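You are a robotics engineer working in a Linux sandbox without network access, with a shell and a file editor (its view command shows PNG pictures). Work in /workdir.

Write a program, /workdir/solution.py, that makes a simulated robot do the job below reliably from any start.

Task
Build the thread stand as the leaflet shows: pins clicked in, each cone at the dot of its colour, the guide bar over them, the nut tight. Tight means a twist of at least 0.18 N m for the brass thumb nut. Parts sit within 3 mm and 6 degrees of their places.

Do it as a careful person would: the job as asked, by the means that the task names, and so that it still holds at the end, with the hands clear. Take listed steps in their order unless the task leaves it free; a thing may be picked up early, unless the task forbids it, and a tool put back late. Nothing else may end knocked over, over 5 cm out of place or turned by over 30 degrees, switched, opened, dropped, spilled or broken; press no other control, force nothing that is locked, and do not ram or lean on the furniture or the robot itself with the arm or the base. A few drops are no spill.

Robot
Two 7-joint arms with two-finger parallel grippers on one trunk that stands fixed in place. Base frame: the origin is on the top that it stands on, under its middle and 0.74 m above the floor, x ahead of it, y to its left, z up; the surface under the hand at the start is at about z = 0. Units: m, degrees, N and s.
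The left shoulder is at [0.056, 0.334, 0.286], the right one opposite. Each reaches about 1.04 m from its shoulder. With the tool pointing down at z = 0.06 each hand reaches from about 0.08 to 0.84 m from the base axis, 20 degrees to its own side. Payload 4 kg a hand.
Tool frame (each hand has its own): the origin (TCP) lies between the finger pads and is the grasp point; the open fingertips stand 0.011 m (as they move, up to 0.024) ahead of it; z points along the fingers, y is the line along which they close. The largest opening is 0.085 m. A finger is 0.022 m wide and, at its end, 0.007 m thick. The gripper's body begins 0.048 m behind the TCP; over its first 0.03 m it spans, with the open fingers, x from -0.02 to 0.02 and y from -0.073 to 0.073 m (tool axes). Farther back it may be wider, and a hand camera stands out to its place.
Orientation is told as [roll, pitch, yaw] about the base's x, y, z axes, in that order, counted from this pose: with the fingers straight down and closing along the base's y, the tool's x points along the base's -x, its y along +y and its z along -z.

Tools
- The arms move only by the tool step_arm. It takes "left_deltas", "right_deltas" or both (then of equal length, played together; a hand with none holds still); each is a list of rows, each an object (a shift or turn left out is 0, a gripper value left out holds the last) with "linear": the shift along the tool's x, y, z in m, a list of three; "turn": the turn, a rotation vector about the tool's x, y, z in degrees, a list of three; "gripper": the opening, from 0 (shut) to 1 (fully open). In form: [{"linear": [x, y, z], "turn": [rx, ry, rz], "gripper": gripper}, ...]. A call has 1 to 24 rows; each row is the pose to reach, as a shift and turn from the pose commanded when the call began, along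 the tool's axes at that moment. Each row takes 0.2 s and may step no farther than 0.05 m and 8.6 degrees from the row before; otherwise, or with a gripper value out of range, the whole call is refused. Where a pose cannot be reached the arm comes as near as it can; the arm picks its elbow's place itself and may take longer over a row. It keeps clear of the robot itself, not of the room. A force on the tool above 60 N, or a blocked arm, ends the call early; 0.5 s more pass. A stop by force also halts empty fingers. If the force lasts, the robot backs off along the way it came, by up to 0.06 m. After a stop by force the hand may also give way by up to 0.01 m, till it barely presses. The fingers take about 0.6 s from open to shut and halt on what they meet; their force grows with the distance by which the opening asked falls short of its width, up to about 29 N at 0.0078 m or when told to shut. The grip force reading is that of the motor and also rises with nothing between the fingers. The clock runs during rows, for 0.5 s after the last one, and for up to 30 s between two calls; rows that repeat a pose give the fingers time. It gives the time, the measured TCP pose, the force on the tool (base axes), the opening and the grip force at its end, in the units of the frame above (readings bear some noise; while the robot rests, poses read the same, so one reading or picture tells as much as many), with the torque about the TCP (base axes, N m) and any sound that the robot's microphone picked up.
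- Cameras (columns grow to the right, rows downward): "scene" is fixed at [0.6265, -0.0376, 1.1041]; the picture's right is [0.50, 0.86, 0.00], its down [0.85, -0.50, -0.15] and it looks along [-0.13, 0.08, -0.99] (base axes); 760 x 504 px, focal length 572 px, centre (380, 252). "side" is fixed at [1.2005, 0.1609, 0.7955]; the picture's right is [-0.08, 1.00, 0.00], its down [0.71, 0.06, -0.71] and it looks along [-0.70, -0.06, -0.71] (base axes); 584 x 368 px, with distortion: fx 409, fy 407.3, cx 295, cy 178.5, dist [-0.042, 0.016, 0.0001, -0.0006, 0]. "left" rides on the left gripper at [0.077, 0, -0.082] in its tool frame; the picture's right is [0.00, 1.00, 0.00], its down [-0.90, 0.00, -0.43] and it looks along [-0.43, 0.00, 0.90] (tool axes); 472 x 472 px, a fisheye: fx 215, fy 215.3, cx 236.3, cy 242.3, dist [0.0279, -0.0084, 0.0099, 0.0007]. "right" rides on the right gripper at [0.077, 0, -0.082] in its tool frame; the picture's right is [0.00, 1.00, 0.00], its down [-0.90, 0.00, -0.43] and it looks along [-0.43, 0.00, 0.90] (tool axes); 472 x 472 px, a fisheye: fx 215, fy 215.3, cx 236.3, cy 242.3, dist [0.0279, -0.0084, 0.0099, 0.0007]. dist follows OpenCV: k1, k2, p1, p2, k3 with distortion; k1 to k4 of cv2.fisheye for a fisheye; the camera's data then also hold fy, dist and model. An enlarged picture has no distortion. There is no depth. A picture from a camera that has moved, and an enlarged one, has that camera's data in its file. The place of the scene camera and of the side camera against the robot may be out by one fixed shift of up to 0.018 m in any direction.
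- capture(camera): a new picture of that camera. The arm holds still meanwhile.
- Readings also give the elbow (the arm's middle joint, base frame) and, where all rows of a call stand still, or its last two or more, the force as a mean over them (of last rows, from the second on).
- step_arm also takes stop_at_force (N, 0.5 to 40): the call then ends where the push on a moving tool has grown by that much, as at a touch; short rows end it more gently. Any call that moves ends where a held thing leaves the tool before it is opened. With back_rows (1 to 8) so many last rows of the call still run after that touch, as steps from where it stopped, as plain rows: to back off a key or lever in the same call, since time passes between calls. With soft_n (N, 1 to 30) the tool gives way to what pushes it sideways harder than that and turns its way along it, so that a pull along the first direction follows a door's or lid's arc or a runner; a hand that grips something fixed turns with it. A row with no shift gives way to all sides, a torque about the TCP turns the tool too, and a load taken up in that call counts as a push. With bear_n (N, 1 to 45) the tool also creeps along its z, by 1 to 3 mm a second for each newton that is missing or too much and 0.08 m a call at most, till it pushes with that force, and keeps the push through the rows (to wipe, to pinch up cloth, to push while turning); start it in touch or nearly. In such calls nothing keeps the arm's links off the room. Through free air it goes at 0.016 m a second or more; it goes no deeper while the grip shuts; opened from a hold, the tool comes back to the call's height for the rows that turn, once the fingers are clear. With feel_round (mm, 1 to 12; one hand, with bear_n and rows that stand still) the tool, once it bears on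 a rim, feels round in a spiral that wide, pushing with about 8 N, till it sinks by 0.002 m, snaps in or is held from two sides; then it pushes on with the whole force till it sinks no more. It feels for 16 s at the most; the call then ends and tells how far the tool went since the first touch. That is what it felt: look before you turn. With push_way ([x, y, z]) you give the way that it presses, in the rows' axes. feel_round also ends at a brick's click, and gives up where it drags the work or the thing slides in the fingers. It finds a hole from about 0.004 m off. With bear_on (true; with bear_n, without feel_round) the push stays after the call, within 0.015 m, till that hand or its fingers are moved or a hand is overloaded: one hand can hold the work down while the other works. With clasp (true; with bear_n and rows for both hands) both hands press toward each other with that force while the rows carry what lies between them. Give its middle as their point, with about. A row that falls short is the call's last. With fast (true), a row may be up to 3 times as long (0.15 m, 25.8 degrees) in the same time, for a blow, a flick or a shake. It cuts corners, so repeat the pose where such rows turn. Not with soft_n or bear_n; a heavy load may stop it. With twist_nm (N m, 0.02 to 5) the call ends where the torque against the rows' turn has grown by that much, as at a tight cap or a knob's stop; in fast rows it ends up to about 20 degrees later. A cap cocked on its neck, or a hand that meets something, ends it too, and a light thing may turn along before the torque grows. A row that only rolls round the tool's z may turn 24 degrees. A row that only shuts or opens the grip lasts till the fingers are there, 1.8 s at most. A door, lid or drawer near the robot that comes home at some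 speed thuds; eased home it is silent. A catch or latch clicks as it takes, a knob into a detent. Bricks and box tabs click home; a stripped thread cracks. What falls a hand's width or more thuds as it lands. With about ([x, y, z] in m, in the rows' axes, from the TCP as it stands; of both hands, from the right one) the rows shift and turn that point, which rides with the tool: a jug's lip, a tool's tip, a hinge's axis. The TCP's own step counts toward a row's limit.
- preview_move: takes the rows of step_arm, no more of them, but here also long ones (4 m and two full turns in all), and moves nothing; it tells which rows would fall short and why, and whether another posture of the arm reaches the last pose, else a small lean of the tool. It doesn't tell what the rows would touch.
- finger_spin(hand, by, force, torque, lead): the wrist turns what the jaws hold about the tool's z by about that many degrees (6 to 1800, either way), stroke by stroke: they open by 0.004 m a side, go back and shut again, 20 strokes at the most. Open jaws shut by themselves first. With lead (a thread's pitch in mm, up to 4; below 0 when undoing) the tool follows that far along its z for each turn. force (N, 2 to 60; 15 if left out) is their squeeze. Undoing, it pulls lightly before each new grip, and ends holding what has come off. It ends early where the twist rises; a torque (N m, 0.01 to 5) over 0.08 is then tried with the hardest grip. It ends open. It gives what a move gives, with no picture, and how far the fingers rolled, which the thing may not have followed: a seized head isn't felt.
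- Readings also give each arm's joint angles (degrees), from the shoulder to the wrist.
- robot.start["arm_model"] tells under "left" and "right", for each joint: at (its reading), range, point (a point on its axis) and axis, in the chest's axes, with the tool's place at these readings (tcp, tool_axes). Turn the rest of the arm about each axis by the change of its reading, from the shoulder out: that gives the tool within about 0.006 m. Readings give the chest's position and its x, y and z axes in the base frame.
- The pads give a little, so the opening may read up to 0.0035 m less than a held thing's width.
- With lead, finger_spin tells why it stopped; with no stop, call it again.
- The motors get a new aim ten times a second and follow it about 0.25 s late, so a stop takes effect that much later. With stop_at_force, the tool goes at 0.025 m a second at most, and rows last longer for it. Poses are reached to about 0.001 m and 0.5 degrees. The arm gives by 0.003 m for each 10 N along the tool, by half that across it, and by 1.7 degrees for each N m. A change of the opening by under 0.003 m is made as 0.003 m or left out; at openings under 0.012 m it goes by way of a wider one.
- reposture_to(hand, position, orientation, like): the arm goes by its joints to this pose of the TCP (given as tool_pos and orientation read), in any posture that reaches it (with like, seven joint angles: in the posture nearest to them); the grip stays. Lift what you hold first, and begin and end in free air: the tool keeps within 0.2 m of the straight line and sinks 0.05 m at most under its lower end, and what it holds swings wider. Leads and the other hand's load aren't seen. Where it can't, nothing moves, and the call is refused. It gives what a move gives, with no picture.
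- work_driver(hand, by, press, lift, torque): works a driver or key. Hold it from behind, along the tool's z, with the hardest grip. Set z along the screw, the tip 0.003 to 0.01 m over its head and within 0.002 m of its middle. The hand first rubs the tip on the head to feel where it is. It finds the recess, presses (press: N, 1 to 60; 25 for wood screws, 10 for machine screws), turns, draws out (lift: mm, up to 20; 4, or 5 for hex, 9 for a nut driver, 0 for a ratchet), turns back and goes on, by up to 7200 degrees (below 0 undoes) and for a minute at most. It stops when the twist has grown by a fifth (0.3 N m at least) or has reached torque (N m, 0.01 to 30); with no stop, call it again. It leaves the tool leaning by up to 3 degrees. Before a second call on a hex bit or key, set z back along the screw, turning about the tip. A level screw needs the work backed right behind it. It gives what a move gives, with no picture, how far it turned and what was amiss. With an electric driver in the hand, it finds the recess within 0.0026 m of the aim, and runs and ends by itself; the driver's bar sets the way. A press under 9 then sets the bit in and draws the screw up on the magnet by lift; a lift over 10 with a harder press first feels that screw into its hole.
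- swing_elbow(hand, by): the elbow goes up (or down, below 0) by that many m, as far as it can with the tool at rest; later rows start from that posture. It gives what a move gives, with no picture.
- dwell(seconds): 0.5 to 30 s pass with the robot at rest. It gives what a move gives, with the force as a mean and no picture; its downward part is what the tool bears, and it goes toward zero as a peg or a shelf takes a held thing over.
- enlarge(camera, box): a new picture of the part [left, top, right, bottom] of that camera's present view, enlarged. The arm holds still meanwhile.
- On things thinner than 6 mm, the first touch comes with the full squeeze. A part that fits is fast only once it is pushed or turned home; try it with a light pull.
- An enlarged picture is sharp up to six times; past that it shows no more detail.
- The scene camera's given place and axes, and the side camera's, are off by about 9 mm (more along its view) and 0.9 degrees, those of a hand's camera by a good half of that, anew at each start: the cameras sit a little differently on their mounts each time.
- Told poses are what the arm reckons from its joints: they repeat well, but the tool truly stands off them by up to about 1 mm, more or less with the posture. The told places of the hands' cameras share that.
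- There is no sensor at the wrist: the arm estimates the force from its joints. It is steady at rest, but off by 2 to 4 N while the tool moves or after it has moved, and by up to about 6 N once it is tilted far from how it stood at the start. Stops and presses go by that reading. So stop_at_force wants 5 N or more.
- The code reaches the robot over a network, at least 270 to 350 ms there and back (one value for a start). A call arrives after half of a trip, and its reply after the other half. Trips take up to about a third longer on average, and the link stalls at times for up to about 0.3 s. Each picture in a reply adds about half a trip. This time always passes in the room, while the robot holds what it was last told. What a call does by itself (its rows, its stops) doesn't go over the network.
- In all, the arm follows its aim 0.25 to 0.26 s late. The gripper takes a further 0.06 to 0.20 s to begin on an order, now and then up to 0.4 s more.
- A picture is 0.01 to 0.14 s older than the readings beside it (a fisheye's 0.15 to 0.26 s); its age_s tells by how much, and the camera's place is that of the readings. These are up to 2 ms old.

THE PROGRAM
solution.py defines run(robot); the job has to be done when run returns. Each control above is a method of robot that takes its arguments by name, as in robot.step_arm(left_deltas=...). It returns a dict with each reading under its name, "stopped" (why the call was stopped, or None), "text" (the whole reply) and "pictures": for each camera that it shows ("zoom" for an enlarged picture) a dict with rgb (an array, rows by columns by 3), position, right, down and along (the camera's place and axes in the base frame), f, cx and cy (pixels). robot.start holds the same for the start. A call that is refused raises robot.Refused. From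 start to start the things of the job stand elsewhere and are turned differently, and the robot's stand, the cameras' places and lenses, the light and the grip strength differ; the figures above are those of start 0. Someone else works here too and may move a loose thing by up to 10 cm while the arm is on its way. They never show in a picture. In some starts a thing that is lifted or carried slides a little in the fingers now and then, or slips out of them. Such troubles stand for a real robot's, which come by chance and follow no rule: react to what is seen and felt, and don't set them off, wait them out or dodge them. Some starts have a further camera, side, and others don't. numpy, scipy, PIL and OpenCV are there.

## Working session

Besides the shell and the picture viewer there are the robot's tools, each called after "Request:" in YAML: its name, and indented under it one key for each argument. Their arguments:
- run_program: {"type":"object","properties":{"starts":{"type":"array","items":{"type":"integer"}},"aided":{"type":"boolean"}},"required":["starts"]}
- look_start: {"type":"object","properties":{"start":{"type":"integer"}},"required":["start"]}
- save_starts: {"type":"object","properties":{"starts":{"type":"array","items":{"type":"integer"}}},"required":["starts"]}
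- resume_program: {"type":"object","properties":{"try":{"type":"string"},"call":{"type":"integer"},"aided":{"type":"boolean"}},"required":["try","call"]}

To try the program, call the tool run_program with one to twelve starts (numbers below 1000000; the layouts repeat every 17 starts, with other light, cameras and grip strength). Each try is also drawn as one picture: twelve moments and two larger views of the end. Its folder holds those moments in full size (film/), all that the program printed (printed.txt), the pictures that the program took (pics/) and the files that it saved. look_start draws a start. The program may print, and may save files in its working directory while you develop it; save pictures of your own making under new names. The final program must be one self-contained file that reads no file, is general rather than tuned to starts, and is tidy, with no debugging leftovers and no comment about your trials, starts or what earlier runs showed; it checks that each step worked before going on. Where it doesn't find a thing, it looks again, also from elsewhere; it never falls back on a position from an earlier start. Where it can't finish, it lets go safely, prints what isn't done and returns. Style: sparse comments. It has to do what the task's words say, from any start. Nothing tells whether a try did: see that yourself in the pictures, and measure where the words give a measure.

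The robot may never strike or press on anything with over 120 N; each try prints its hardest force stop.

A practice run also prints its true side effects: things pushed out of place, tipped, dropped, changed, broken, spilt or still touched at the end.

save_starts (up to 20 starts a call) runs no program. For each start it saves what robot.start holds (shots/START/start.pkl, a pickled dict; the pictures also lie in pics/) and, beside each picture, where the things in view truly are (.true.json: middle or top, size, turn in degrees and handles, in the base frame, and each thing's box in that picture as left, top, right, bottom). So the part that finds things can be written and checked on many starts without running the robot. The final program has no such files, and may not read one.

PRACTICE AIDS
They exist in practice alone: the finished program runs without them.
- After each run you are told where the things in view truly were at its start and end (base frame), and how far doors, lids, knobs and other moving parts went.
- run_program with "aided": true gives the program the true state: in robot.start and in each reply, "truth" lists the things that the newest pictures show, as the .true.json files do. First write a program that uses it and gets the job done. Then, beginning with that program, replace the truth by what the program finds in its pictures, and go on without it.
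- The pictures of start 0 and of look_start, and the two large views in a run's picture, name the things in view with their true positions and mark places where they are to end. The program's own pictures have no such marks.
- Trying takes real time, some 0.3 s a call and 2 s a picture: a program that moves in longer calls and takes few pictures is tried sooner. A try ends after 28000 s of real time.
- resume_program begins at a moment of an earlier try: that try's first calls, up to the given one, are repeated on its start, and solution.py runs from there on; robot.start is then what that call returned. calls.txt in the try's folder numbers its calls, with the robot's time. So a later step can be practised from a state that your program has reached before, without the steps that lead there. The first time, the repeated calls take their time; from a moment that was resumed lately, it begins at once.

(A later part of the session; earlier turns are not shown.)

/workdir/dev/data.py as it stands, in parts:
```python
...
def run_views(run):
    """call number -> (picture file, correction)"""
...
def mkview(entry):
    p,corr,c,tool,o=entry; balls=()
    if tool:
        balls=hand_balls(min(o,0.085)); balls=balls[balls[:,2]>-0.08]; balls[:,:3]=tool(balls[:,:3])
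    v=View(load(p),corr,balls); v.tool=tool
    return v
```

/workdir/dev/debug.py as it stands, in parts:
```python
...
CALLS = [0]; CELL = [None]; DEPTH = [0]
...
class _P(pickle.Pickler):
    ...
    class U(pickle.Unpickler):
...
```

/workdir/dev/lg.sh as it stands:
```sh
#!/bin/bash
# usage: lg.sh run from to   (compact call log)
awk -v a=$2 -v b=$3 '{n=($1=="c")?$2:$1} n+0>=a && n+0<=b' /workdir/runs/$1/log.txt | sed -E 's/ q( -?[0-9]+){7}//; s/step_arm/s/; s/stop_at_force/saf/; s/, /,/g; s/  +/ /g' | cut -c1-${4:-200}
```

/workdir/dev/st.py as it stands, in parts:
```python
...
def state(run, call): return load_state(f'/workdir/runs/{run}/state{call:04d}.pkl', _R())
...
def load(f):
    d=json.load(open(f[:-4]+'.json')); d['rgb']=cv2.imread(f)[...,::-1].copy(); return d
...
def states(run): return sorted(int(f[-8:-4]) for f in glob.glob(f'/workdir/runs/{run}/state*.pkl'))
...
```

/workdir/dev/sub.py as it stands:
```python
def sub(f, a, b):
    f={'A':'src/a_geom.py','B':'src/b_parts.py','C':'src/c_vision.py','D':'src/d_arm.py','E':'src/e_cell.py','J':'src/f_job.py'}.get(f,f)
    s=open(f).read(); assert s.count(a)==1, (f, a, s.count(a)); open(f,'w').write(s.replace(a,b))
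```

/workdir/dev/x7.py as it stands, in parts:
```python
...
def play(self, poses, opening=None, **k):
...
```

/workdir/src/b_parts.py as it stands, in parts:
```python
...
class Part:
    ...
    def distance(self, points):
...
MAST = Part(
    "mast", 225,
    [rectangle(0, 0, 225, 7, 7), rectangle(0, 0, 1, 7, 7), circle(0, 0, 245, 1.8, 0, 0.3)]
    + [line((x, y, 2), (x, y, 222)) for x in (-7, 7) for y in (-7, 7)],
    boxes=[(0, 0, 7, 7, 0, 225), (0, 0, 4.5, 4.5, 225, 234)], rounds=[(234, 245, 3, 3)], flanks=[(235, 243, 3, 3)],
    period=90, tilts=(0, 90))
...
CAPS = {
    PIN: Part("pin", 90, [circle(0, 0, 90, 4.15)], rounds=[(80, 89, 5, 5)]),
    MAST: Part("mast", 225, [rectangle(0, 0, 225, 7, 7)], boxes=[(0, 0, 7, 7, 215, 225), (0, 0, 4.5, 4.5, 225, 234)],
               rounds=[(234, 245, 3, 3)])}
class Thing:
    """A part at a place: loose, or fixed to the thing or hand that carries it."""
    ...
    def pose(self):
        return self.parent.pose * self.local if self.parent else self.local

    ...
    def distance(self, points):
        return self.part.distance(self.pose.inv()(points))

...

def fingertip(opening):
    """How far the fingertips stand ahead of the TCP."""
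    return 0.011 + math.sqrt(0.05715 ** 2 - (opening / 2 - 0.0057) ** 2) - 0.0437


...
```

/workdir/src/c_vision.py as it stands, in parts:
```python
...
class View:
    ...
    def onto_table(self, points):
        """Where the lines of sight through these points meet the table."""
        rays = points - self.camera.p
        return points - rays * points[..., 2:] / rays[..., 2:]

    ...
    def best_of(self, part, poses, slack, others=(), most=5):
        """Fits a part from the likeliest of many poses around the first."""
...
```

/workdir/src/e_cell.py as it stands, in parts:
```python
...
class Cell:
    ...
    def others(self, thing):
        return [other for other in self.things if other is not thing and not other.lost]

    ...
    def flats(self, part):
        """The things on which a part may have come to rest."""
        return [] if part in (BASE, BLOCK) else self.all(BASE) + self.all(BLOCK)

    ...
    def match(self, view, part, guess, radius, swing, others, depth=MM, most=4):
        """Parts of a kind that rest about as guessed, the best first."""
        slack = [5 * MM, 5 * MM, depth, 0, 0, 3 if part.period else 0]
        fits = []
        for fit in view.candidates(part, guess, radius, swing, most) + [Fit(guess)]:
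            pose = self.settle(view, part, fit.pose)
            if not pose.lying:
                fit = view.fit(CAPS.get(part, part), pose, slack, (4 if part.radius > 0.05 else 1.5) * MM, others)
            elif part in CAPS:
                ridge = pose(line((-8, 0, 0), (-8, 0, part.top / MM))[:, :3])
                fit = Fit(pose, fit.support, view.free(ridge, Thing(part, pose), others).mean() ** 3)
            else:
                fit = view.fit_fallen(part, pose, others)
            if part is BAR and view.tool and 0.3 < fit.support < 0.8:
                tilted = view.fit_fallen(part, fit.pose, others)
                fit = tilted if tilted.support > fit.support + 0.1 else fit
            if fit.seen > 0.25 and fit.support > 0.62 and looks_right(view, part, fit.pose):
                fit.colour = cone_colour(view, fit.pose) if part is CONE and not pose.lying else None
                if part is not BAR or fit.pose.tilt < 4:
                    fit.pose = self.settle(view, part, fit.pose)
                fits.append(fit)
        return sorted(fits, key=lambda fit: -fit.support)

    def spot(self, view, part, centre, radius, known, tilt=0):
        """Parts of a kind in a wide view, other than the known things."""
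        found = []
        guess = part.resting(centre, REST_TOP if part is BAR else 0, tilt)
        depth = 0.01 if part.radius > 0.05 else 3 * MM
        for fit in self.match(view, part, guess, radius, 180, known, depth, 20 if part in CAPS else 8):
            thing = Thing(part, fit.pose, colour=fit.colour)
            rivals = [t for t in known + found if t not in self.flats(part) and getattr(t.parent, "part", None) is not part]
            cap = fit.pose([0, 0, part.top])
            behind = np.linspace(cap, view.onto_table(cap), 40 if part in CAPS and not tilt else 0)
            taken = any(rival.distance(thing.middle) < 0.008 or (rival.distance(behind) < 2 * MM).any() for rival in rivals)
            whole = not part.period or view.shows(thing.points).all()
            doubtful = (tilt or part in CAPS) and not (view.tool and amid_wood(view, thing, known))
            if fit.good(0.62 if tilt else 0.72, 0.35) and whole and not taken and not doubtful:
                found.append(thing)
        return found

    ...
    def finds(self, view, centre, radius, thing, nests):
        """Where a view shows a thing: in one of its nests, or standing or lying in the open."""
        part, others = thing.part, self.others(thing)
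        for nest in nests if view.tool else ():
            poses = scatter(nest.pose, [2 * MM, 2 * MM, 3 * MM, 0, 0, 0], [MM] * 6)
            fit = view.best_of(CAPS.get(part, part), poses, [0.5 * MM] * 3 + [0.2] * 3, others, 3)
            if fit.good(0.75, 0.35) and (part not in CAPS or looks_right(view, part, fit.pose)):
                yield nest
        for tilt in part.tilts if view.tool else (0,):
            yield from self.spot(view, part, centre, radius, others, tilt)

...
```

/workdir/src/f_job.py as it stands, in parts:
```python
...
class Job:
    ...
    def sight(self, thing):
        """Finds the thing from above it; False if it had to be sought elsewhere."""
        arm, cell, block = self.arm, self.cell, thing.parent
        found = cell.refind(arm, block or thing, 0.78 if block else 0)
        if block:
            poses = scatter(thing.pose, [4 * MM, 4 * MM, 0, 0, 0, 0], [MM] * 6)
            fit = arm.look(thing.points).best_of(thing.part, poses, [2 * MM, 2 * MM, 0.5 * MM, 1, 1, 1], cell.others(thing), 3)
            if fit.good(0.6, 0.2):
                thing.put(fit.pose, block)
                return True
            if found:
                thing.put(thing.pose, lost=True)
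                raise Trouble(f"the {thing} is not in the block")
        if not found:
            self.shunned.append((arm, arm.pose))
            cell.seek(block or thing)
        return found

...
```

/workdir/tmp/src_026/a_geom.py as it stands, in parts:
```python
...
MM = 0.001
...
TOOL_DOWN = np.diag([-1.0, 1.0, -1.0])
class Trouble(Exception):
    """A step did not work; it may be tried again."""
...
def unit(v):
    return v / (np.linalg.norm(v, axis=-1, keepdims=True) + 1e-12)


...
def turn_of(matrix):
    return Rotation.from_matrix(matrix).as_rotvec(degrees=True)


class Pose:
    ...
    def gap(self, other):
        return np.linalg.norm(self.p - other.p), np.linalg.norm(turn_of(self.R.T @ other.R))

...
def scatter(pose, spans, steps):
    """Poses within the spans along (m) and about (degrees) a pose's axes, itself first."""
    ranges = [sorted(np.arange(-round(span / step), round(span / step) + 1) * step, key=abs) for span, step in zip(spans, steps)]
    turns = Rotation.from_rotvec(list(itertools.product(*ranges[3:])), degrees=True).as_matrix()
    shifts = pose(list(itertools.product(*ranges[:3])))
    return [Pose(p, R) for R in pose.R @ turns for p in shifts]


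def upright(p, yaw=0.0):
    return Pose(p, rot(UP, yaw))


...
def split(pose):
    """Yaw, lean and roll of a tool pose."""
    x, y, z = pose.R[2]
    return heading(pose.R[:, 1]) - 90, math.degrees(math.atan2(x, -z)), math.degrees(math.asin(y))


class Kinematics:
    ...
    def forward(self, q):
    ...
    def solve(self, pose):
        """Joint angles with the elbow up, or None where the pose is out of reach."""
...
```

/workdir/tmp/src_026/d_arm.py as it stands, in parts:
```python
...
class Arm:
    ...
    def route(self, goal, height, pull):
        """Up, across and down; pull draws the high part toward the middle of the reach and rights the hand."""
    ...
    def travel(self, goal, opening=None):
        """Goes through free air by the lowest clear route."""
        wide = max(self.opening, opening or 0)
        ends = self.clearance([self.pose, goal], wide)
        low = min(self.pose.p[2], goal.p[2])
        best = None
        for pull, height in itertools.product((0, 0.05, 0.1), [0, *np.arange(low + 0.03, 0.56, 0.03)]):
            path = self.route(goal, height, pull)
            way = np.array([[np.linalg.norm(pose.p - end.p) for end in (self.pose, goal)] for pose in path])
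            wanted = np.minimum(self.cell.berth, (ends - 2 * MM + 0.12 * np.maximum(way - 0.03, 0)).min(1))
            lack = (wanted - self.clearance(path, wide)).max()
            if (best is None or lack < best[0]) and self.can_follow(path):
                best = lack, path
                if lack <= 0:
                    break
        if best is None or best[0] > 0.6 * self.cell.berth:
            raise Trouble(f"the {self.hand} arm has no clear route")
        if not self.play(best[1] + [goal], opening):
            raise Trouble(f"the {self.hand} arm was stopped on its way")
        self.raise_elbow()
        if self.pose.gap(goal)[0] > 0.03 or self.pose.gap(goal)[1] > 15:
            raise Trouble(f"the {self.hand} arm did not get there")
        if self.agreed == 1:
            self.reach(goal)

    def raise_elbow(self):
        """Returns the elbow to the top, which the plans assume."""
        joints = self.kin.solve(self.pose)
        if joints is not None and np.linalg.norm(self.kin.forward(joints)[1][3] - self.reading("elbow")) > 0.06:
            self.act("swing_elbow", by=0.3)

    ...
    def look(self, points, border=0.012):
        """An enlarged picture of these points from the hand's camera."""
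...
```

View /workdir/runs/027_start20/v286_sight_bes_mast.jpg

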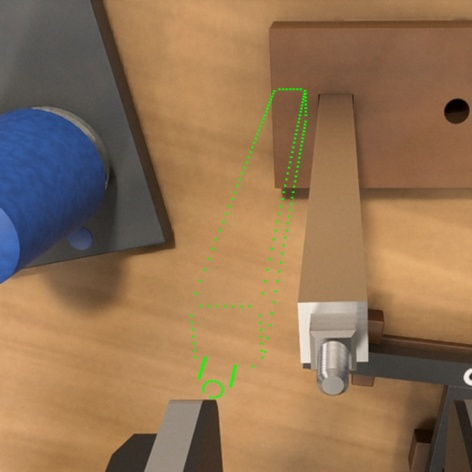

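```bash
cd /workdir && cat > tmp/t4.py <<'EOF'
exec(open('/workdir/dev/st.py').read())
os.chdir('/workdir/tmp/wd')
run='028_start3'; log,V=run_views(run); print(states(run))
job=state(run,300); cell=job.cell; step=job.steps[0]; thing=step.thing
nest=step.origin
for c in (300,304,308,330):
    v=mkview(V[c]); CALLS[0]=c
    for part in (MAST,CAPS[MAST]):
        t=time.process_time()
        s=math.degrees(MM/MAST.top)
        f=v.best_of(part,scatter(nest.pose,[0,0,0,6,6,0],[s]*6),[MM,MM,0.5*MM,1,1,1],cell.others(thing),3)
        print(c,part is MAST,(f.pose.p-nest.pose.p)/MM,turn_of(nest.pose.R.T@f.pose.R),round(f.support,2),round(f.seen,2),round(time.process_time()-t,1))
EOF
python3 tmp/t4.py
```

```text
[28, 38, 66, 90, 113, 122, 136, 137, 139, 140, 174, 197, 220, 232, 255, 274, 296, 300, 336, 371, 405, 439, 473, 506]
300 True [-0.71  0.95  0.16] [ 3.45 -3.18  0.12] 0.89 0.69 0.3
300 False [ 0.08 -0.03  0.14] [ 3.16 -3.08 -0.07] 0.92 0.89 0.1
304 True [-0.13  0.49  0.07] [ 3.14 -3.27 -0.04] 0.85 0.57 0.3
304 False [0.02 0.01 0.03] [ 3.09 -3.2   0.04] 0.96 1.0 0.1
308 True [0.39 0.75 0.09] [ 3.09 -3.43  0.67] 0.86 0.68 0.3
308 False [0.02 0.   0.03] [ 3.08 -3.24  0.  ] 0.87 0.82 0.1
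330 True [-0.02  0.36  0.02] [ 1.65 -3.44 -0.04] 0.66 0.13 0.1
330 False [0. 0. 0.] [0. 0. 0.] 0.0 0.0 0.0
```

```bash
cd /workdir && cat > tmp/e1.py <<'EOF'
exec(open('/workdir/dev/sub.py').read())
sub('B','''def fingertip(opening):''','''def leanings(part, pose):
    """The poses that a rod can take in a loose hole."""
    return scatter(pose, [0, 0, 0, 4.5, 4.5, 0], [math.degrees(MM / part.top)] * 6)


def fingertip(opening):''')
sub('J','''            poses = scatter(thing.pose, [4 * MM, 4 * MM, 0, 0, 0, 0], [MM] * 6)
            fit = arm.look(thing.points).best_of(thing.part, poses, [2 * MM, 2 * MM, 0.5 * MM, 1, 1, 1], cell.others(thing), 3)
''','''            poses = leanings(thing.part, upright(thing.pose.p, block.pose.yaw))
            view = arm.look(thing.points, 0.08 * thing.part.top + 0.005)
            fit = view.best_of(thing.part, poses, [2 * MM, 2 * MM, 0.5 * MM, 1, 1, 1], cell.others(thing), 3)
''')
sub('E','''            poses = scatter(nest.pose, [2 * MM, 2 * MM, 3 * MM, 0, 0, 0], [MM] * 6)
''','''            poses = leanings(part, nest.pose) if part in CAPS else scatter(nest.pose, [2 * MM, 2 * MM, 3 * MM, 0, 0, 0], [MM] * 6)
''')
sub('E','''                fits.append(fit)
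        return sorted(fits, key=lambda fit: -fit.support)
''','''                if not self.taken(view, Thing(part, fit.pose), others):
                    fits.append(fit)
        return sorted(fits, key=lambda fit: -fit.support)

    def taken(self, view, thing, known):
        """Whether a known thing is in that place or, for a standing rod, anywhere behind its cap."""
        part, cap = thing.part, thing.pose([0, 0, thing.part.top])
        behind = np.linspace(cap, view.onto_table(cap), 40 if part in CAPS and not thing.pose.lying else 0)
        rivals = [t for t in known if t not in self.flats(part) and getattr(t.parent, "part", None) is not part]
        return any(rival.distance(thing.middle) < 0.008 or (rival.distance(behind) < 2 * MM).any() for rival in rivals)
''')
sub('E','''            rivals = [t for t in known + found if t not in self.flats(part) and getattr(t.parent, "part", None) is not part]
            cap = fit.pose([0, 0, part.top])
            behind = np.linspace(cap, view.onto_table(cap), 40 if part in CAPS and not tilt else 0)
            taken = any(rival.distance(thing.middle) < 0.008 or (rival.distance(behind) < 2 * MM).any() for rival in rivals)
''','')
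sub('E','''and whole and not taken and not doubtful:''','''and whole and not doubtful and not self.taken(view, thing, found):''')
EOF
python3 tmp/e1.py; dev/lg.sh 028_start3 113 145 260; python3 - <<'EOF'
import json
for l in open('/workdir/runs/028_start3/paths.jsonl'):
    r=json.loads(l)
    if 128<=r[0]<=141: print(r[0],r[3],len(r[4]),r[4][-1])
EOF
grep -i 'leaflet\|lamp\|mug\|name' shots/3/pics/000_scene.true.json | head -0; python3 -c "
import json
for t in json.load(open('/workdir/shots/3/pics/000_scene.true.json'))['things']: print({k:v for k,v in t.items() if k!='box'})" | cut -c1-170
```

```text
113 234s seen_in_seat best_of pin [ 0.17 -0.03 -1.12] [0.68 0.41 0. ] sup 0.97 seen 0.71
113 234s == mount cone holder
113 234s plan left [-240. -12. 0.] hold [-240. -12. 0.] [ 0. 0. 38.] [491.71 477.61 0. ]
 c 114 s l 16 [0.4909,0.4775,0.1187] [0.0,-12.3,120.1] F [0.6,-0.7,0.2] Tz 0.08 o 0.0577 0 
115 240s refind cone holder [-1.19 -0.19 0. ] tilt 0 dz -0.1 sup 0.88 seen 0.8 
 c 116 s l 1 [0.49,0.4772,0.1036] [0.1,-12.3,120.1] F [0.8,0.7,0.6] Tz 0.14 o 0.0577 0 
 c 117 s l 14 {'saf': 10} [0.4906,0.4775,0.0379] [0.1,-12.3,120.1] F [1.0,0.1,0.3] Tz 0.11 o 0.0577 0 
118 245s fetch fit cone holder [-0.07 0.34 -0.16] [0.16 0.06 0. ] sup 0.9 seen 0.78
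 c 119 s l 2 [0.4908,0.4774,0.0382] [0.0,-12.3,120.1] F [0.7,0.1,0.5] Tz 0.11 o 0.0335 28 
 c 120 s l 3 [0.4903,0.477,0.0683] [0.0,-12.2,120.1] F [0.6,0.2,-1.1] Tz -0.19 o 0.0335 27 
 c 121 s l 9 [0.4471,0.3797,0.189] [0.0,-12.1,124.9] F [0.2,1.9,-0.1] Tz -0.21 o 0.0335 28 
 c 122 s l 3 [0.4122,0.302,0.1887] [-0.2,-12.1,129.0] F [0.2,0.4,0.1] Tz 0.04 o 0.0455 0 ['heard: thud']
122 253s FORCED DROP cone holder [412. 302.31 175.33]
122 253s !! TROUBLE in bring the cone holder slipped out of the fingers
122 253s -> recover cone holder
 c 123 s l 2 [0.4126,0.3024,0.1885] [0.0,-12.1,129.0] F [0.7,1.0,0.1] Tz 0.01 o 0.0585 0 
 c 124 s l 5 [0.4124,0.3024,0.2692] [0.0,-12.0,129.0] F [0.7,1.8,-0.8] Tz 0.01 o 0.0585 0 
124 257s -> seek cone holder 
 c 125 s l 17 [0.4038,0.2944,0.3847] [-0.2,21.9,-134.7] F [-0.4,2.2,-0.3] Tz -0.19 o 0.0853 0 
126 261s finds best_of cone holder [-0.32 2.22 -3. ] [-0.01 0. -0. ] sup 0.03 seen 0.66
126 261s spot cone holder nothing
126 261s spot cone holder [451.88 312.25 26.14] tilt 106 dz 1.2 sup 0.88 seen 0.59 
126 261s at cone holder [451.88 312.25 26.14] 76 tilt 106
126 261s plan left [ 76. -31. 0.] hold [-180. 75. 0.] [-12.57 0. 31.36] [451.88 312.25 26.14]
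 c 127 s l 24 [0.4441,0.2796,0.1094] [0.0,-30.7,76.1] F [-0.9,2.0,1.8] Tz 0.07 o 0.0585 0 
 c 128 s l 1 [0.4442,0.2797,0.1097] [-0.1,-30.6,76.3] F [-0.9,2.0,1.8] Tz 0.07 o 0.0585 0 
129 273s refind cone holder [-0.01 -0.7 0. ] tilt 106 dz -2.3 sup 0.9 seen 0.79 
 c 130 s l 1 [0.4429,0.279,0.095] [0.0,-30.7,76.2] F [0.3,1.1,0.7] Tz -0.01 o 0.0585 0 
 c 131 s l 14 {'saf': 10} [0.4439,0.2796,0.0295] [-0.1,-30.7,76.2] F [0.1,1.5,1.4] Tz 0.08 o 0.0585 0 
 c 132 s l 2 [0.444,0.2795,0.0298] [-0.1,-30.6,76.3] F [0.0,1.3,1.6] Tz 0.06 o 0.0335 28 
 c 133 s l 3 [0.4434,0.279,0.0596] [-0.1,-30.6,76.3] F [0.3,0.9,0.4] Tz -0.21 o 0.0335 28 
134 282s gauge fit cone holder [ 0.1 -0.47 0.44] [-0.27 0.16 -0.34] sup 0.71 seen 0.58
134 282s gauge best_of cone holder [ 0.07 -0.4 -1.64] [-2.8 0.76 -0.26] sup 0.82 seen 0.57
134 282s -> put_down cone holder
 c 135 s l 24 [0.5818,0.2328,0.1801] [0.5,43.0,-166.0] F [-2.1,0.9,0.8] Tz -0.05 o 0.0335 28 
 c 136 s l 13 [0.6282,0.2138,0.1801] [1.1,68.6,-125.0] F [-0.8,2.3,-2.9] Tz -0.32 o 0.0335 28 ['the left forearm leant on something,up to 20 N','stops so far: 1','stopped in row 8 (left hand): the arm was blocked']
136 293s !! TROUBLE in put_down the left arm was stopped on its way
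136 293s -> recover cone holder
 c 137 s l 4 [0.6282,0.2142,0.2599] [1.1,68.4,-124.9] F [-0.1,1.6,-0.4] Tz -0.34 o 0.0335 28 ['the left forearm leant on something,up to 5 N','stops so far: 1']
137 295s !! TROUBLE in bring the seat of the cone holder is out of reach
137 295s -> recover cone holder
 c 138 s l 4 [0.6287,0.215,0.3407] [1.3,68.4,-124.8] F [0.4,1.7,-0.4] Tz -0.35 o 0.0335 28 ['stops so far: 1']
138 296s -> put_down cone holder
 c 139 s l 13 [0.6013,0.1842,0.2106] [1.4,70.0,-121.7] F [-0.3,2.8,-0.1] Tz -0.33 o 0.0335 28 ['the left forearm leant on something,up to 17 N','stops so far: 2','stopped in row 8 (left hand): the arm was blocked']
139 299s !! TROUBLE in put_down the left arm was stopped on its way
139 299s -> recover cone holder
 c 140 s l 5 [0.602,0.1845,0.2915] [1.6,69.9,-121.5] F [-1.4,1.2,0.5] Tz -0.23 o 0.0335 27 ['stops so far: 2']
140 300s !! TROUBLE in bring the seat of the cone holder is out of reach
140 300s -> recover cone holder
 c 141 s l 5 [0.6019,0.1846,0.3723] [1.6,70.0,-121.6] F [0.2,1.9,-0.8] Tz -0.29 o 0.0335 28 ['stops so far: 2']
141 302s -> put_down cone holder
 c 142 s l 14 [0.666,0.2451,0.0762] [1.4,72.1,-118.8] F [-0.9,1.7,0.4] Tz -0.13 o 0.0335 28 ['the left forearm leant on something,up to 8 N','stops so far: 2']
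 c 143 swing_elb l 0 {'by': 0.3} [0.6662,0.2454,0.0767] [1.4,72.1,-118.8] F [0.5,1.9,-0.4] Tz -0.17 o 0.0335 28 ['left hand out of reach,approached as far as the arm can: row 1','stops so far: 2']
 c 144 s l 1 [0.6657,0.2445,0.0763] [1.3,72.1,-118.9] F [-0.1,2.1,0.7] Tz -0.25 o 0.0335 28 ['stops so far: 2']
145 312s gauge fit cone holder [ 0.07 0.01 -0.79] [-0.56 0.32 -0. ] sup 0.88 seen 0.55
145 312s gauge best_of cone holder [ 0.07 0. -0.79] [-0.57 0.32 -0. ] sup 0.87 seen 0.56
130 [0.2418, 0.1869, 0.637] 1 [0.4438, 0.279, 0.0948, -94.81, 121.15, 25.94]
131 [0.25, 0.1789, 0.6302] 14 [0.4438, 0.279, 0.0298, -94.81, 121.15, 25.94]
132 [0.2869, 0.142, 0.5858] 2 [0.4438, 0.2791, 0.0297, -94.82, 121.11, 25.94]
133 [0.2869, 0.142, 0.5858] 3 [0.4438, 0.2791, 0.0597, -94.82, 121.11, 25.94]
135 [0.271, 0.161, 0.6081] 37 [0.6354, 0.2151, 0.0762, -106.78, -61.89, -77.94]
137 [0.1519, -0.0789, 0.2511] 4 [0.6282, 0.2138, 0.2601, -114.51, -58.66, -78.42]
138 [0.158, -0.0792, 0.305] 4 [0.6282, 0.2142, 0.3399, -114.6, -58.84, -78.19]
139 [0.1632, -0.071, 0.362] 13 [0.5754, 0.1551, 0.0762, -106.78, -61.89, -77.94]
140 [0.1351, -0.0833, 0.2529] 5 [0.6013, 0.1842, 0.2906, -110.95, -60.64, -78.07]
141 [0.1431, -0.0822, 0.308] 5 [0.602, 0.1845, 0.3715, -111.02, -60.76, -78.03]
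{'name': 'thread stand base', 'centre': [0.402, 0.132, 0.024], 'size': [0.236, 0.134, 0.048], 'yaw': -108.0, 'tilt': 0, 'foot_top_z': [0.0, 0.048]}
{'name': 'cone holder', 'centre': [0.558, 0.017, 0.025], 'size': [0.052, 0.052, 0.05], 'yaw': 90.0, 'tilt': 0, 'foot_top_z': [0.0, 0.05]}
{'name': 'red thread cone', 'centre': [0.65, 0.493, 0.053], 'size': [0.058, 0.055, 0.105], 'yaw': -15.0, 'tilt': 0, 'foot_top_z': [0.0, 0.105]}
{'name': 'cone holder', 'centre': [0.491, 0.476, 0.025], 'size': [0.052, 0.052, 0.05], 'yaw': 52.0, 'tilt': 0, 'foot_top_z': [0.0, 0.05]}
{'name': 'yellow thread cone', 'centre': [0.419, 0.39, 0.053], 'size': [0.058, 0.055, 0.105], 'yaw': -100.0, 'tilt': 0, 'foot_top_z': [0.0, 0.105]}
{'name': 'cone holder', 'centre': [0.759, 0.406, 0.025], 'size': [0.052, 0.052, 0.05], 'yaw': 77.0, 'tilt': 0, 'foot_top_z': [0.0, 0.05]}
{'name': 'blue thread cone', 'centre': [0.539, 0.3, 0.053], 'size': [0.058, 0.055, 0.105], 'yaw': 125.0, 'tilt': 0, 'foot_top_z': [0.0, 0.105]}
{'name': 'square mast', 'centre': [0.319, -0.063, 0.127], 'size': [0.014, 0.014, 0.245], 'yaw': 61.0, 'tilt': 0, 'foot_top_z': [0.004, 0.249]}
{'name': 'thread guide bar', 'centre': [0.137, -0.038, 0.019], 'size': [0.176, 0.084, 0.01], 'yaw': 54.0, 'tilt': 0, 'foot_top_z': [0.014, 0.024]}
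{'name': 'spool pin', 'centre': [0.248, -0.192, 0.051], 'size': [0.01, 0.01, 0.09], 'yaw': 61.0, 'tilt': 0, 'foot_top_z': [0.006, 0.096]}
{'name': 'spool pin', 'centre': [0.271, -0.151, 0.051], 'size': [0.01, 0.01, 0.09], 'yaw': 61.0, 'tilt': 0, 'foot_top_z': [0.006, 0.096]}
{'name': 'spool pin', 'centre': [0.294, -0.11, 0.051], 'size': [0.01, 0.01, 0.09], 'yaw': 61.0, 'tilt': 0, 'foot_top_z': [0.006, 0.096]}
{'name': 'brass thumb nut', 'centre': [0.439, -0.047, 0.008], 'size': [0.028, 0.028, 0.015], 'yaw': -108.0, 'tilt': 0, 'foot_top_z': [0.0, 0.015]}
{'name': 'thread stand leaflet', 'centre': [0.292, 0.5, 0.133], 'size': [0.42, 0.193, 0.265], 'yaw': 45.0, 'tilt': 0, 'foot_top_z': [0.0, 0.265]}
{'name': 'black thread cone', 'centre': [0.612, 0.35, 0.053], 'size': [0.058, 0.055, 0.105], 'yaw': 45.0, 'tilt': 0, 'foot_top_z': [0.0, 0.105]}
{'name': 'pin block', 'centre': [0.284, -0.126, 0.013], 'size': [0.2, 0.07, 0.026], 'yaw': 61.0, 'tilt': 0, 'foot_top_z': [0.0, 0.026]}
```

```bash
cd /workdir && cat > tmp/t5.py <<'EOF'
exec(open('/workdir/dev/st.py').read())
os.chdir('/workdir/tmp/wd')
job=state('028_start3',28); kins={a.hand[0]:a.kin for a in job.cell.arms}
k=kins['l']; print(k.low,k.high,k.upper,k.fore,k.hand,k.shoulder)
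rows=[]
for d in sorted(glob.glob('/workdir/runs/02[3-8]_*')):
    for m in re.finditer(r'  c (\d+) (\S+) (.) (\d+) .*?(\[[-\d., e]+\]) (\[[-\d., e]+\]) F .*? q((?: -?\d+){7})',open(d+'/log.txt').read()):
        if m[3]!='l': continue
        pose=Pose(eval(m[5]),Rotation.from_euler('xyz',eval(m[6]),degrees=True).as_matrix()@TOOL_DOWN); q=np.array(m[7].split(),float)
        u=k.solve(pose)
        if u is None: continue
        P=k.forward(q)[1]; U=k.forward(u)[1]
        w=unit(P[5]-k.shoulder); pr=lambda e:(e-k.shoulder)-w*((e-k.shoulder)@w)
        sw=math.degrees(math.atan2(np.cross(pr(U[3]),pr(P[3]))@w,pr(U[3])@pr(P[3])))
        rows.append((d[-12:],int(m[1]),m[2],int(m[4]),sw,u[4],u[5],u[6],P[3][2],P[5][2],180-pose.tilt,q))
pickle.dump(rows,open('/workdir/tmp/elb.pkl','wb'))
A=np.array([r[4:11] for r in rows]); print(len(A))
for lo in range(0,100,10):
    s=(abs(A[:,1])>=lo)&(abs(A[:,1])<lo+10)
    if s.any(): print('q5',lo,s.sum(),'swivel pct',np.percentile(abs(A[s,0]),[50,90,99,100]).round(),'elbow z min',A[s,4].min().round(2))
for r in rows:
    if abs(r[4])>40: print(r[0],r[1],r[2],r[3],np.round(r[4:11],2),r[11].astype(int))
EOF
python3 tmp/t5.py | cut -c1-170 | head -90
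```

```text
[-175. -126. -175.    2. -175. -117. -175.] [175. 126. 175. 145. 175. 117. 175.] 0.4207947718306395 0.31445870953115607 0.3095000646203486 [0.06 0.33 0.29]
5857
q5 0 4597 swivel pct [ 7. 15. 33. 69.] elbow z min 0.4
q5 10 602 swivel pct [12. 22. 43. 67.] elbow z min 0.46
q5 20 538 swivel pct [  7.  19.  72. 103.] elbow z min 0.36
q5 30 21 swivel pct [10. 66. 90. 90.] elbow z min 0.35
q5 40 38 swivel pct [10. 25. 84. 94.] elbow z min 0.26
q5 50 14 swivel pct [ 8. 13. 68. 76.] elbow z min 0.37
q5 60 30 swivel pct [  6.  99. 104. 104.] elbow z min 0.25
q5 70 15 swivel pct [ 17. 100. 106. 107.] elbow z min 0.16
q5 80 1 swivel pct [30. 30. 30. 30.] elbow z min 0.58
q5 90 1 swivel pct [25. 25. 25. 25.] elbow z min 0.64
/023_start11 1 step_arm 10 [-48.17   0.    97.46 168.87   0.64   0.73   0.  ] [-28  33 -79  64  34 106 140]
/023_start15 1 step_arm 10 [-59.32   0.11  95.56 175.23   0.63   0.73   0.14] [133 -37  80  75  38 108 138]
/023_start18 1 step_arm 10 [-59.79   0.01  96.3  172.36   0.62   0.73   0.1 ] [140 -38  82  72  40 109 136]
/023_start21 1 step_arm 10 [-57.4   -0.2   96.42 171.75   0.63   0.73   0.2 ] [-34  37 -91  68  39 108 137]
s/024_start1 42 step_arm 19 [-43.36 -19.81  77.73  64.7    0.63   0.67  22.1 ] [-23  35 -71  70  20  78  36]
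s/024_start1 93 step_arm 13 [  93.53   48.6    88.77 -129.16    0.26    0.24   54.8 ] [ 58  93  89  50 -37  84 -90]
s/024_start1 98 step_arm 23 [-52.44 -19.21  84.36  60.5    0.59   0.67  22.1 ] [-22  45 -69  50  30  87  35]
s/024_start6 38 step_arm 24 [  46.63   68.78   62.19 -132.67    0.43    0.25   55.  ] [  49   70   50   79   15   39 -101]
s/024_start6 39 step_arm 2 [  46.67   69.     62.06 -133.34    0.42    0.24   55.  ] [  49   71   49   79   15   38 -101]
s/024_start6 76 step_arm 15 [  51.09   63.42   67.35 -132.01    0.47    0.32   55.  ] [ 54  64  59  87   6  43 -92]
s/024_start6 81 step_arm 19 [-58.56 -18.95  86.07  59.66   0.57   0.67  21.9 ] [-41  48 -73  46  36  90  34]
s/024_start6 98 step_arm 17 [  65.55   30.05   91.69 -155.88    0.35    0.23   54.9 ] [  91   81   66   73  -20   88 -114]
s/024_start6 108 step_arm 18 [44.51 -2.47 70.04 10.71  0.49  0.47 12.2 ] [  4  61  49  42 -47  78  27]
s/024_start6 117 step_arm 24 [  69.73   27.82  101.36 -152.66    0.43    0.38   54.8 ] [  62   69   79   83  -14   95 -102]
s/024_start6 118 step_arm 6 [  70.96   27.43   89.9  -158.89    0.36    0.27   55.  ] [  61   79   74   85  -23   88 -107]
s/024_start6 123 step_arm 24 [-57.88 -21.75  71.41  67.73   0.63   0.66  23.4 ] [ 88 -37  60 104  26  73  15]
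s/024_start6 124 step_arm 3 [-60.21 -20.98  76.47  72.91   0.62   0.67  21.8 ] [ 92 -38  62 100  25  78  21]
/025_start11 1 step_arm 10 [-48.14   0.02  97.32 169.02   0.64   0.73   0.1 ] [-28  33 -79  64  34 106 141]
/025_start15 1 step_arm 10 [-59.28   0.11  95.6  175.34   0.63   0.73   0.14] [133 -37  80  75  38 108 138]
/025_start15 331 finger_sp 0 [ -56.2    -0.18   69.94 -139.87    0.6     0.59    0.54] [-35  42 -93  96  42  87 175]
/025_start15 332 step_arm 1 [ -57.33    0.15   70.59 -140.56    0.6     0.59    0.14] [-33  43 -94  96  43  88 174]
/025_start20 301 finger_sp 0 [ -45.3     0.28   73.25 -151.63    0.62    0.59    0.3 ] [-14  38 -75  86  36  84 175]
/025_start20 302 step_arm 2 [ -45.3     0.28   73.25 -151.63    0.62    0.59    0.3 ] [-14  38 -75  86  36  84 175]
/025_start20 303 step_arm 5 [ -51.93   -0.14   87.43 -151.19    0.62    0.67    0.14] [-13  38 -83  74  38  98 176]
/025_start20 305 step_arm 5 [ -67.9    -0.14   80.57 -140.04    0.57    0.64    0.14] [-14  48 -97  80  49 101 175]
/025_start20 306 swing_elb 0 [ -67.39   -0.06   80.53 -140.2     0.57    0.64    0.1 ] [-14  48 -96  80  49 101 175]
/025_start20 307 step_arm 1 [ -68.57   -0.06   80.17 -139.63    0.57    0.63    0.1 ] [-14  49 -97  81  49 101 176]
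/025_start20 308 step_arm 1 [ -67.9    -0.26   81.2  -139.98    0.57    0.63    0.54] [-13  49 -96  80  49 102 176]
/025_start20 309 step_arm 9 [ -67.37    0.     73.64 -140.17    0.56    0.6     0.  ] [-14  51 -95  86  51  96 173]
/025_start20 310 finger_sp 0 [ -45.98    0.36   73.16 -150.46    0.62    0.6     0.4 ] [-14  38 -77  86  38  85 175]
/025_start20 311 step_arm 1 [ -46.83   -0.27   73.47 -149.78    0.62    0.59    0.3 ] [-14  39 -77  86  37  85 175]
s/026_start1 154 step_arm 5 [-40.92 -12.82  77.83 164.1    0.52   0.36  35.1 ] [-53  57 -51  89  19  80 131]
s/026_start4 59 step_arm 24 [  89.14   34.45   45.53 -136.21    0.4     0.41   25.  ] [-121  -73  -73  128  -54   70  -28]
s/026_start4 60 step_arm 4 [  89.72   31.12   46.8  -143.39    0.37    0.39   25.  ] [-128  -77  -77  123  -56   75  -42]
s/026_start4 64 step_arm 23 [-75.34 -22.2   79.46  78.67   0.59   0.67  22.5 ] [-112   45 -129  104   30   83   12]
s/026_start4 68 step_arm 18 [-47.74   2.37  40.14 157.77   0.55   0.42   4.9 ] [-63  52 -66 101  58  62 111]
s/026_start9 1 step_arm 10 [-44.76   0.02  94.17 167.37   0.66   0.73   0.1 ] [123 -27  73  85  27 102 134]
s/026_start9 44 step_arm 17 [ 46.51  21.55  80.35 -78.21   0.65   0.67  22.  ] [-47 -28 -50 105  -9  75 -36]
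/027_start20 557 step_arm 17 [ 47.77  20.98  76.56 -71.82   0.65   0.67  22.  ] [-49 -28 -74  94 -17  75 -30]
s/027_start4 232 step_arm 18 [-75.76 -50.09  91.08 143.87   0.37   0.33  65.1 ] [-41  79 -81  86  12  71  90]
s/027_start4 240 step_arm 17 [ 45.89  21.48  78.27 -75.51   0.66   0.67  22.1 ] [-44 -27 -61 101 -11  74 -34]
s/027_start4 244 step_arm 22 [-57.91 -49.99  90.55 144.2    0.45   0.34  64.8 ] [138 -68 113  90  -3  70 104]
s/027_start4 254 step_arm 17 [ 75.32  21.1   78.12 -74.85   0.59   0.67  21.8 ] [123  43 132 104 -28  84  -9]
s/027_start4 275 step_arm 13 [-40.73 -19.04  88.21  58.42   0.59   0.67  22.2 ] [157 -45 123  43  22  88  42]
s/027_start4 276 swing_elb 0 [-40.43 -19.02  88.1   58.37   0.59   0.67  22.2 ] [157 -45 124  43  22  88  43]
s/027_start4 279 step_arm 15 [-67.3  -19.01  84.62  60.28   0.56   0.68  21.9 ] [175 -50  93  53  44  91  29]
s/027_start4 280 swing_elb 0 [-66.14 -19.    84.55  60.27   0.56   0.67  21.9 ] [175 -50  95  53  42  91  30]
s/027_start4 281 step_arm 10 [-64.47  -9.53  70.79  25.63   0.58   0.67  22.3 ] [175 -47  90  65  54  85 -10]
s/027_start4 282 swing_elb 0 [-62.36  -9.47  71.05  25.57   0.58   0.67  22.2 ] [175 -46  93  64  51  83  -8]
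s/027_start4 283 step_arm 13 [-58.85  -8.64  70.66  22.82   0.59   0.67  22.3 ] [176 -45  95  65  50  82 -10]
s/027_start4 284 swing_elb 0 [-58.85  -8.64  70.57  22.83   0.59   0.67  22.3 ] [176 -45  95  65  50  82 -10]
s/027_start4 285 step_arm 13 [-56.01 -10.12  70.13  25.99   0.6    0.67  22.8 ] [175 -43  98  66  46  80  -6]
s/027_start4 286 swing_elb 0 [-56.01 -10.12  70.13  26.     0.6    0.67  22.8 ] [175 -43  98  66  46  80  -6]
s/027_start4 287 step_arm 13 [-57.55  -9.83  68.88  24.96   0.6    0.67  23.  ] [175 -43  95  68  47  80  -9]
s/027_start4 288 swing_elb 0 [-56.75  -9.71  68.87  24.86   0.6    0.67  23.  ] [176 -43  95  68  47  80  -9]
s/027_start4 289 step_arm 13 [-54.83  -9.39  68.71  23.98   0.6    0.67  23.  ] [176 -42  96  69  47  80 -10]
s/027_start4 290 swing_elb 0 [-54.87  -9.34  68.61  23.84   0.6    0.67  23.  ] [176 -42  96  69  47  80 -10]
s/027_start4 291 step_arm 14 [-71.18 -21.38  75.73  73.16   0.59   0.67  22.3 ] [162 -44  57 101  32  82  13]
s/027_start4 296 step_arm 16 [-66.44 -49.88  90.41 144.13   0.41   0.34  64.5 ] [137 -73 105  90   4  69  97]
s/027_start4 306 step_arm 17 [ 73.21  21.2   78.09 -74.94   0.6    0.67  21.9 ] [124  42 131 104 -28  84 -10]
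s/027_start4 320 step_arm 17 [103.08  21.37  78.3  -75.12   0.52   0.68  22.  ] [106  56 142 103 -41  99  10]
s/027_start4 321 swing_elb 0 [102.92  21.36  78.27 -75.04   0.52   0.68  22.  ] [107  56 142 103 -41  99  10]
s/027_start4 322 step_arm 1 [102.92  21.36  78.26 -75.05   0.52   0.68  22.  ] [107  56 142 103 -41  99  10]
s/027_start4 335 step_arm 11 [-49.84 -21.59  88.19  88.48   0.64   0.67  21.6 ] [ 60 -34  32 113   3  80  42]
s/027_start4 365 step_arm 24 [-66.04  -7.95  82.94  90.04   0.45   0.49   7.91] [ -9  68 -73  40  56  93  67]
s/027_start4 366 step_arm 6 [-65.77   0.06  80.79 109.02   0.44   0.47   0.14] [ -6  69 -71  41  63  94  87]
s/027_start9 1 step_arm 10 [-44.82  -0.08  94.25 167.45   0.66   0.73   0.14] [122 -27  73  85  27 102 134]
s/027_start9 43 step_arm 17 [ 45.18  21.61  80.42 -77.86   0.66   0.67  22.  ] [-54 -27 -52 104  -8  75 -37]
s/027_start9 80 step_arm 17 [ 43.39  21.55  80.11 -77.35   0.66   0.67  22.  ] [-53 -26 -52 104  -7  75 -38]
s/027_start9 116 step_arm 17 [ 45.23  21.81  80.12 -78.26   0.66   0.67  22.2 ] [-54 -27 -52 104  -8  75 -37]
s/027_start9 151 step_arm 17 [ 43.18  21.56  80.14 -77.77   0.66   0.67  22.  ] [-52 -26 -52 104  -7  75 -38]
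s/027_start9 186 step_arm 17 [ 44.9   21.64  79.91 -77.73   0.66   0.67  22.1 ] [-53 -27 -52 104  -8  75 -37]
s/027_start9 222 step_arm 17 [ 42.93  21.63  79.93 -77.67   0.66   0.67  22.1 ] [-52 -26 -52 105  -7  75 -38]
s/027_start9 258 step_arm 17 [ 43.38  21.35  80.16 -77.28   0.66   0.67  21.8 ] [-53 -26 -52 104  -7  75 -37]
s/028_start3 136 step_arm 13 [ 100.4    72.66   77.46 -141.13    0.25    0.29   68.6 ] [ 79  94  99  91 -40  52 -59]
s/028_start3 137 step_arm 4 [  99.38   70.5    80.4  -131.64    0.31    0.38   68.4 ] [ 78  86 104  89 -36  55 -54]
s/028_start3 138 step_arm 4 [  98.73   69.     84.05 -121.21    0.36    0.45   68.41] [ 77  79 108  85 -31  58 -51]
s/028_start3 139 step_arm 13 [ 104.5    67.51   84.63 -138.3     0.25    0.31   70.01] [ 82  94 103  87 -36  61 -62]
```

```bash
cd /workdir && python3 - <<'EOF'
import pickle, numpy as np
rows=pickle.load(open('tmp/elb.pkl','rb'))
for i,r in enumerate(rows):
    if r[2].startswith('swing') and rows[i-1][10]>30 or (r[0].endswith('028_start3') and 140<=r[1]<=175 and r[10]>30):
        p=rows[i-1]; print(r[0],r[1],r[2],'before',round(p[4]),'after',round(r[4]),'q5up',round(r[5]),'q7up',round(r[7]),'tilt',round(r[10]),r[11].astype(int))
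EOF
```

```text
s/024_start1 38 swing_elb before 26 after 15 q5up 74 q7up -154 tilt 55 [  69   56   18  104   63   46 -147]
s/024_start1 59 swing_elb before -18 after -12 q5up -26 q7up 162 tilt 55 [ -9  58 -14  87 -18  82 153]
s/024_start1 78 swing_elb before 24 after 16 q5up 63 q7up -148 tilt 55 [  57   44   23  109   52   52 -139]
s/024_start1 94 swing_elb before 94 after 10 q5up 49 q7up -129 tilt 55 [  39   74   12   49   38   84 -125]
s/024_start1 111 swing_elb before -25 after -10 q5up -47 q7up 140 tilt 55 [  2  66 -10  68 -39  80 136]
s/024_start6 40 swing_elb before 47 after 5 q5up 69 q7up -133 tilt 55 [  27   62    5   78   65   58 -132]
s/024_start6 77 swing_elb before 51 after 3 q5up 63 q7up -132 tilt 55 [  26   51    3   86   61   65 -131]
s/024_start6 99 swing_elb before 66 after 8 q5up 30 q7up -156 tilt 55 [  67   65    9   72   24   89 -151]
s/024_start6 119 swing_elb before 71 after 7 q5up 27 q7up -159 tilt 55 [  32   57    8   83   23   87 -154]
s/026_start1 155 swing_elb before -41 after -13 q5up -13 q7up 164 tilt 35 [-36  46 -17  90  -3  77 154]
s/026_start1 186 swing_elb before -22 after -9 q5up -12 q7up 165 tilt 35 [-34  45 -13  92  -5  76 158]
s/026_start1 196 swing_elb before -21 after -9 q5up -11 q7up 167 tilt 35 [-33  45 -12  91  -4  77 160]
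s/026_start1 212 swing_elb before -25 after -3 q5up -13 q7up 166 tilt 35 [-30  41  -4 100 -11  72 164]
s/026_start1 217 swing_elb before 35 after 14 q5up -13 q7up -13 tilt 45 [-19  52  18  85 -22  91  -2]
s/026_start1 226 swing_elb before -23 after -11 q5up -12 q7up 167 tilt 35 [-36  42 -15  99  -4  72 158]
s/027_start4 223 swing_elb before 14 after 7 q5up -52 q7up -74 tilt 32 [-17  39  12 101 -60  43 -68]
s/027_start4 233 swing_elb before -76 after -10 q5up -50 q7up 144 tilt 65 [-14  49 -13  87 -44  86 139]
s/027_start4 245 swing_elb before -58 after -7 q5up -50 q7up 144 tilt 65 [164 -48 169  89 -43  88 141]
s/027_start4 297 swing_elb before -66 after -11 q5up -50 q7up 144 tilt 64 [161 -49 163  89 -40  85 139]
s/027_start4 311 swing_elb before -27 after -10 q5up -49 q7up 144 tilt 63 [162 -48 164  89 -40  85 138]
s/028_start3 140 step_arm before 104 after 103 q5up 67 q7up -129 tilt 70 [ 80  86 108  84 -32  64 -58]
s/028_start3 141 step_arm before 103 after 102 q5up 67 q7up -119 tilt 70 [ 79  78 111  79 -27  67 -54]
s/028_start3 142 step_arm before 102 after 107 q5up 75 q7up -146 tilt 72 [ 71 106  97  78 -41  57 -74]
s/028_start3 143 swing_elb before 107 after 17 q5up 75 q7up -146 tilt 72 [  46   70   17   77   62   68 -142]
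s/028_start3 144 step_arm before 17 after 17 q5up 75 q7up -146 tilt 72 [  46   70   17   77   62   68 -142]
s/028_start3 146 step_arm before 17 after 17 q5up 75 q7up -147 tilt 73 [  46   73   17   75   61   68 -142]
s/028_start3 147 step_arm before 17 after 18 q5up 75 q7up -148 tilt 73 [  46   75   17   74   61   68 -144]
s/028_start3 148 step_arm before 18 after 18 q5up 75 q7up -149 tilt 73 [  46   76   17   74   61   68 -144]
s/028_start3 149 step_arm before 18 after 18 q5up 75 q7up -149 tilt 73 [  46   76   17   74   61   68 -144]
s/028_start3 150 step_arm before 18 after 16 q5up 75 q7up -144 tilt 73 [  46   67   18   78   61   68 -139]
s/028_start3 151 step_arm before 16 after 16 q5up 75 q7up -144 tilt 73 [  46   67   18   78   61   69 -139]
```

```bash
cd /workdir && cat > tmp/e2.py <<'EOF'
exec(open('/workdir/dev/sub.py').read())
sub('D','''        """Goes through free air by the lowest clear route."""
''','''        """Goes through free air by the lowest clear route. The elbow swings low while a steeply leaning hand turns,
        so such a turn is made high up and in stages."""
''')
sub('D','''        low = min(self.pose.p[2], goal.p[2])
        best = None
        for pull, height in itertools.product((0, 0.05, 0.1), [0, *np.arange(low + 0.03, 0.56, 0.03)]):
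''','''        steep = min(self.pose.tilt, goal.tilt) < 140 and self.pose.gap(goal)[1] > 30
        heights = np.arange(0.33, 0.56, 0.03) if steep else [0, *np.arange(min(self.pose.p[2], goal.p[2]) + 0.03, 0.56, 0.03)]
        best = None
        for pull, height in itertools.product((0, 0.05, 0.1), heights):
''')
sub('D','''        if not self.play(best[1] + [goal], opening):
            raise Trouble(f"the {self.hand} arm was stopped on its way")
        self.raise_elbow()
''','''        path = best[1] + [goal]
        stage = 5 if steep else len(path)
        for first in range(0, len(path), stage):
            if not self.play(path[first:first + stage], opening):
                raise Trouble(f"the {self.hand} arm was stopped on its way")
            self.raise_elbow()
''')
EOF
python3 tmp/e2.py; for r in 8 6 1; do echo "## $r"; grep -n '!!\|FORCED\|  at .*cone.* tilt 9' runs/028_start$r/log.txt | tail -12 | cut -c1-120; done; cat tmp/t1.py
```

```text
## 8
222:138 269s !! TROUBLE in bring the cone holder slipped out of the fingers
321:219 422s FORCED DROP red cone [526.75 239.99 203.22]
322:219 422s !! TROUBLE in bring the red cone slipped out of the fingers
333:223 429s   at red cone [558.44 243.81  30.01] 56 tilt 97
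334:223 429s !! TROUBLE in plan the red cone is out of reach
338:225 435s !! TROUBLE in plan the red cone is out of reach
341:226 437s !! TROUBLE in plan the red cone is out of reach
344:227 438s !! TROUBLE in plan the red cone is out of reach
347:228 440s !! TROUBLE in plan the red cone is out of reach
350:229 441s !! TROUBLE in plan the red cone is out of reach
353:230 442s !! TROUBLE in plan the red cone is out of reach
354:230 442s !! TROUBLE in mount the red cone could not be fitted
## 6
210:134 302s !! TROUBLE in bring the cone holder slipped out of the fingers
315:220 475s FORCED DROP red cone [669.64 266.86 179.11]
316:220 475s !! TROUBLE in bring the red cone slipped out of the fingers
326:224 484s   at red cone [673.73 343.47  30.01] -60 tilt 97
327:224 484s !! TROUBLE in plan the red cone is out of reach
331:226 491s !! TROUBLE in plan the red cone is out of reach
334:227 492s !! TROUBLE in plan the red cone is out of reach
337:228 494s !! TROUBLE in plan the red cone is out of reach
340:229 495s !! TROUBLE in plan the red cone is out of reach
343:230 497s !! TROUBLE in plan the red cone is out of reach
346:231 498s !! TROUBLE in plan the red cone is out of reach
347:231 498s !! TROUBLE in mount the red cone could not be fitted
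## 1
199:122 258s !! TROUBLE in bring the cone holder slipped out of the fingers
296:201 410s FORCED DROP red cone [714.39 326.18 204.09]
297:201 410s !! TROUBLE in bring the red cone slipped out of the fingers
306:205 419s   at red cone [771.95 335.43  30.01] 154 tilt 97
307:205 419s !! TROUBLE in plan the red cone is out of reach
311:207 426s !! TROUBLE in plan the red cone is out of reach
314:208 427s !! TROUBLE in plan the red cone is out of reach
317:209 428s !! TROUBLE in plan the red cone is out of reach
320:210 430s !! TROUBLE in plan the red cone is out of reach
323:211 431s !! TROUBLE in plan the red cone is out of reach
326:212 433s !! TROUBLE in plan the red cone is out of reach
327:212 433s !! TROUBLE in mount the red cone could not be fitted
exec(open('/workdir/dev/st.py').read())
for run in ('027_start4','027_start6'):
    job=state(run,states(run)[-1]); step=job.steps[0]; thing=step.thing; cell=job.cell
    if run[-1]=='6':
        log,V=run_views(run); v=mkview(V[42]); f=next(cell.finds(v,thing.middle,0.2,thing,[])); thing.put(f.pose)
    print(run,thing.pose.p/MM, thing.middle/MM, thing.pose.tilt)
    t=time.process_time()
    try: arm,hold=job.plan(step); print(arm.hand,split(thing.pose*hold),split(hold),hold.p/MM,job.seatings(arm,step,hold)[1].max(),cell.clearing)
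    except Trouble as e: print(e)
    print(time.process_time()-t)
    for arm in cell.arms[:1]:
        out=[]
        for cost,holds in step.way.holds(thing.pose.lying):
          for pose in [thing.pose]+[thing.pose.spun(180,thing.middle)]*thing.pose.lying:
            for h in holds:
                p=pose*h
                out.append((round(float(arm.clearance([p],step.way.opening,[thing],load=False)[0]/MM),1),round(arm.margin(p)),*np.round(split(p)).tolist()))
        print(arm.hand,sorted(out)[::-1][:6])
```

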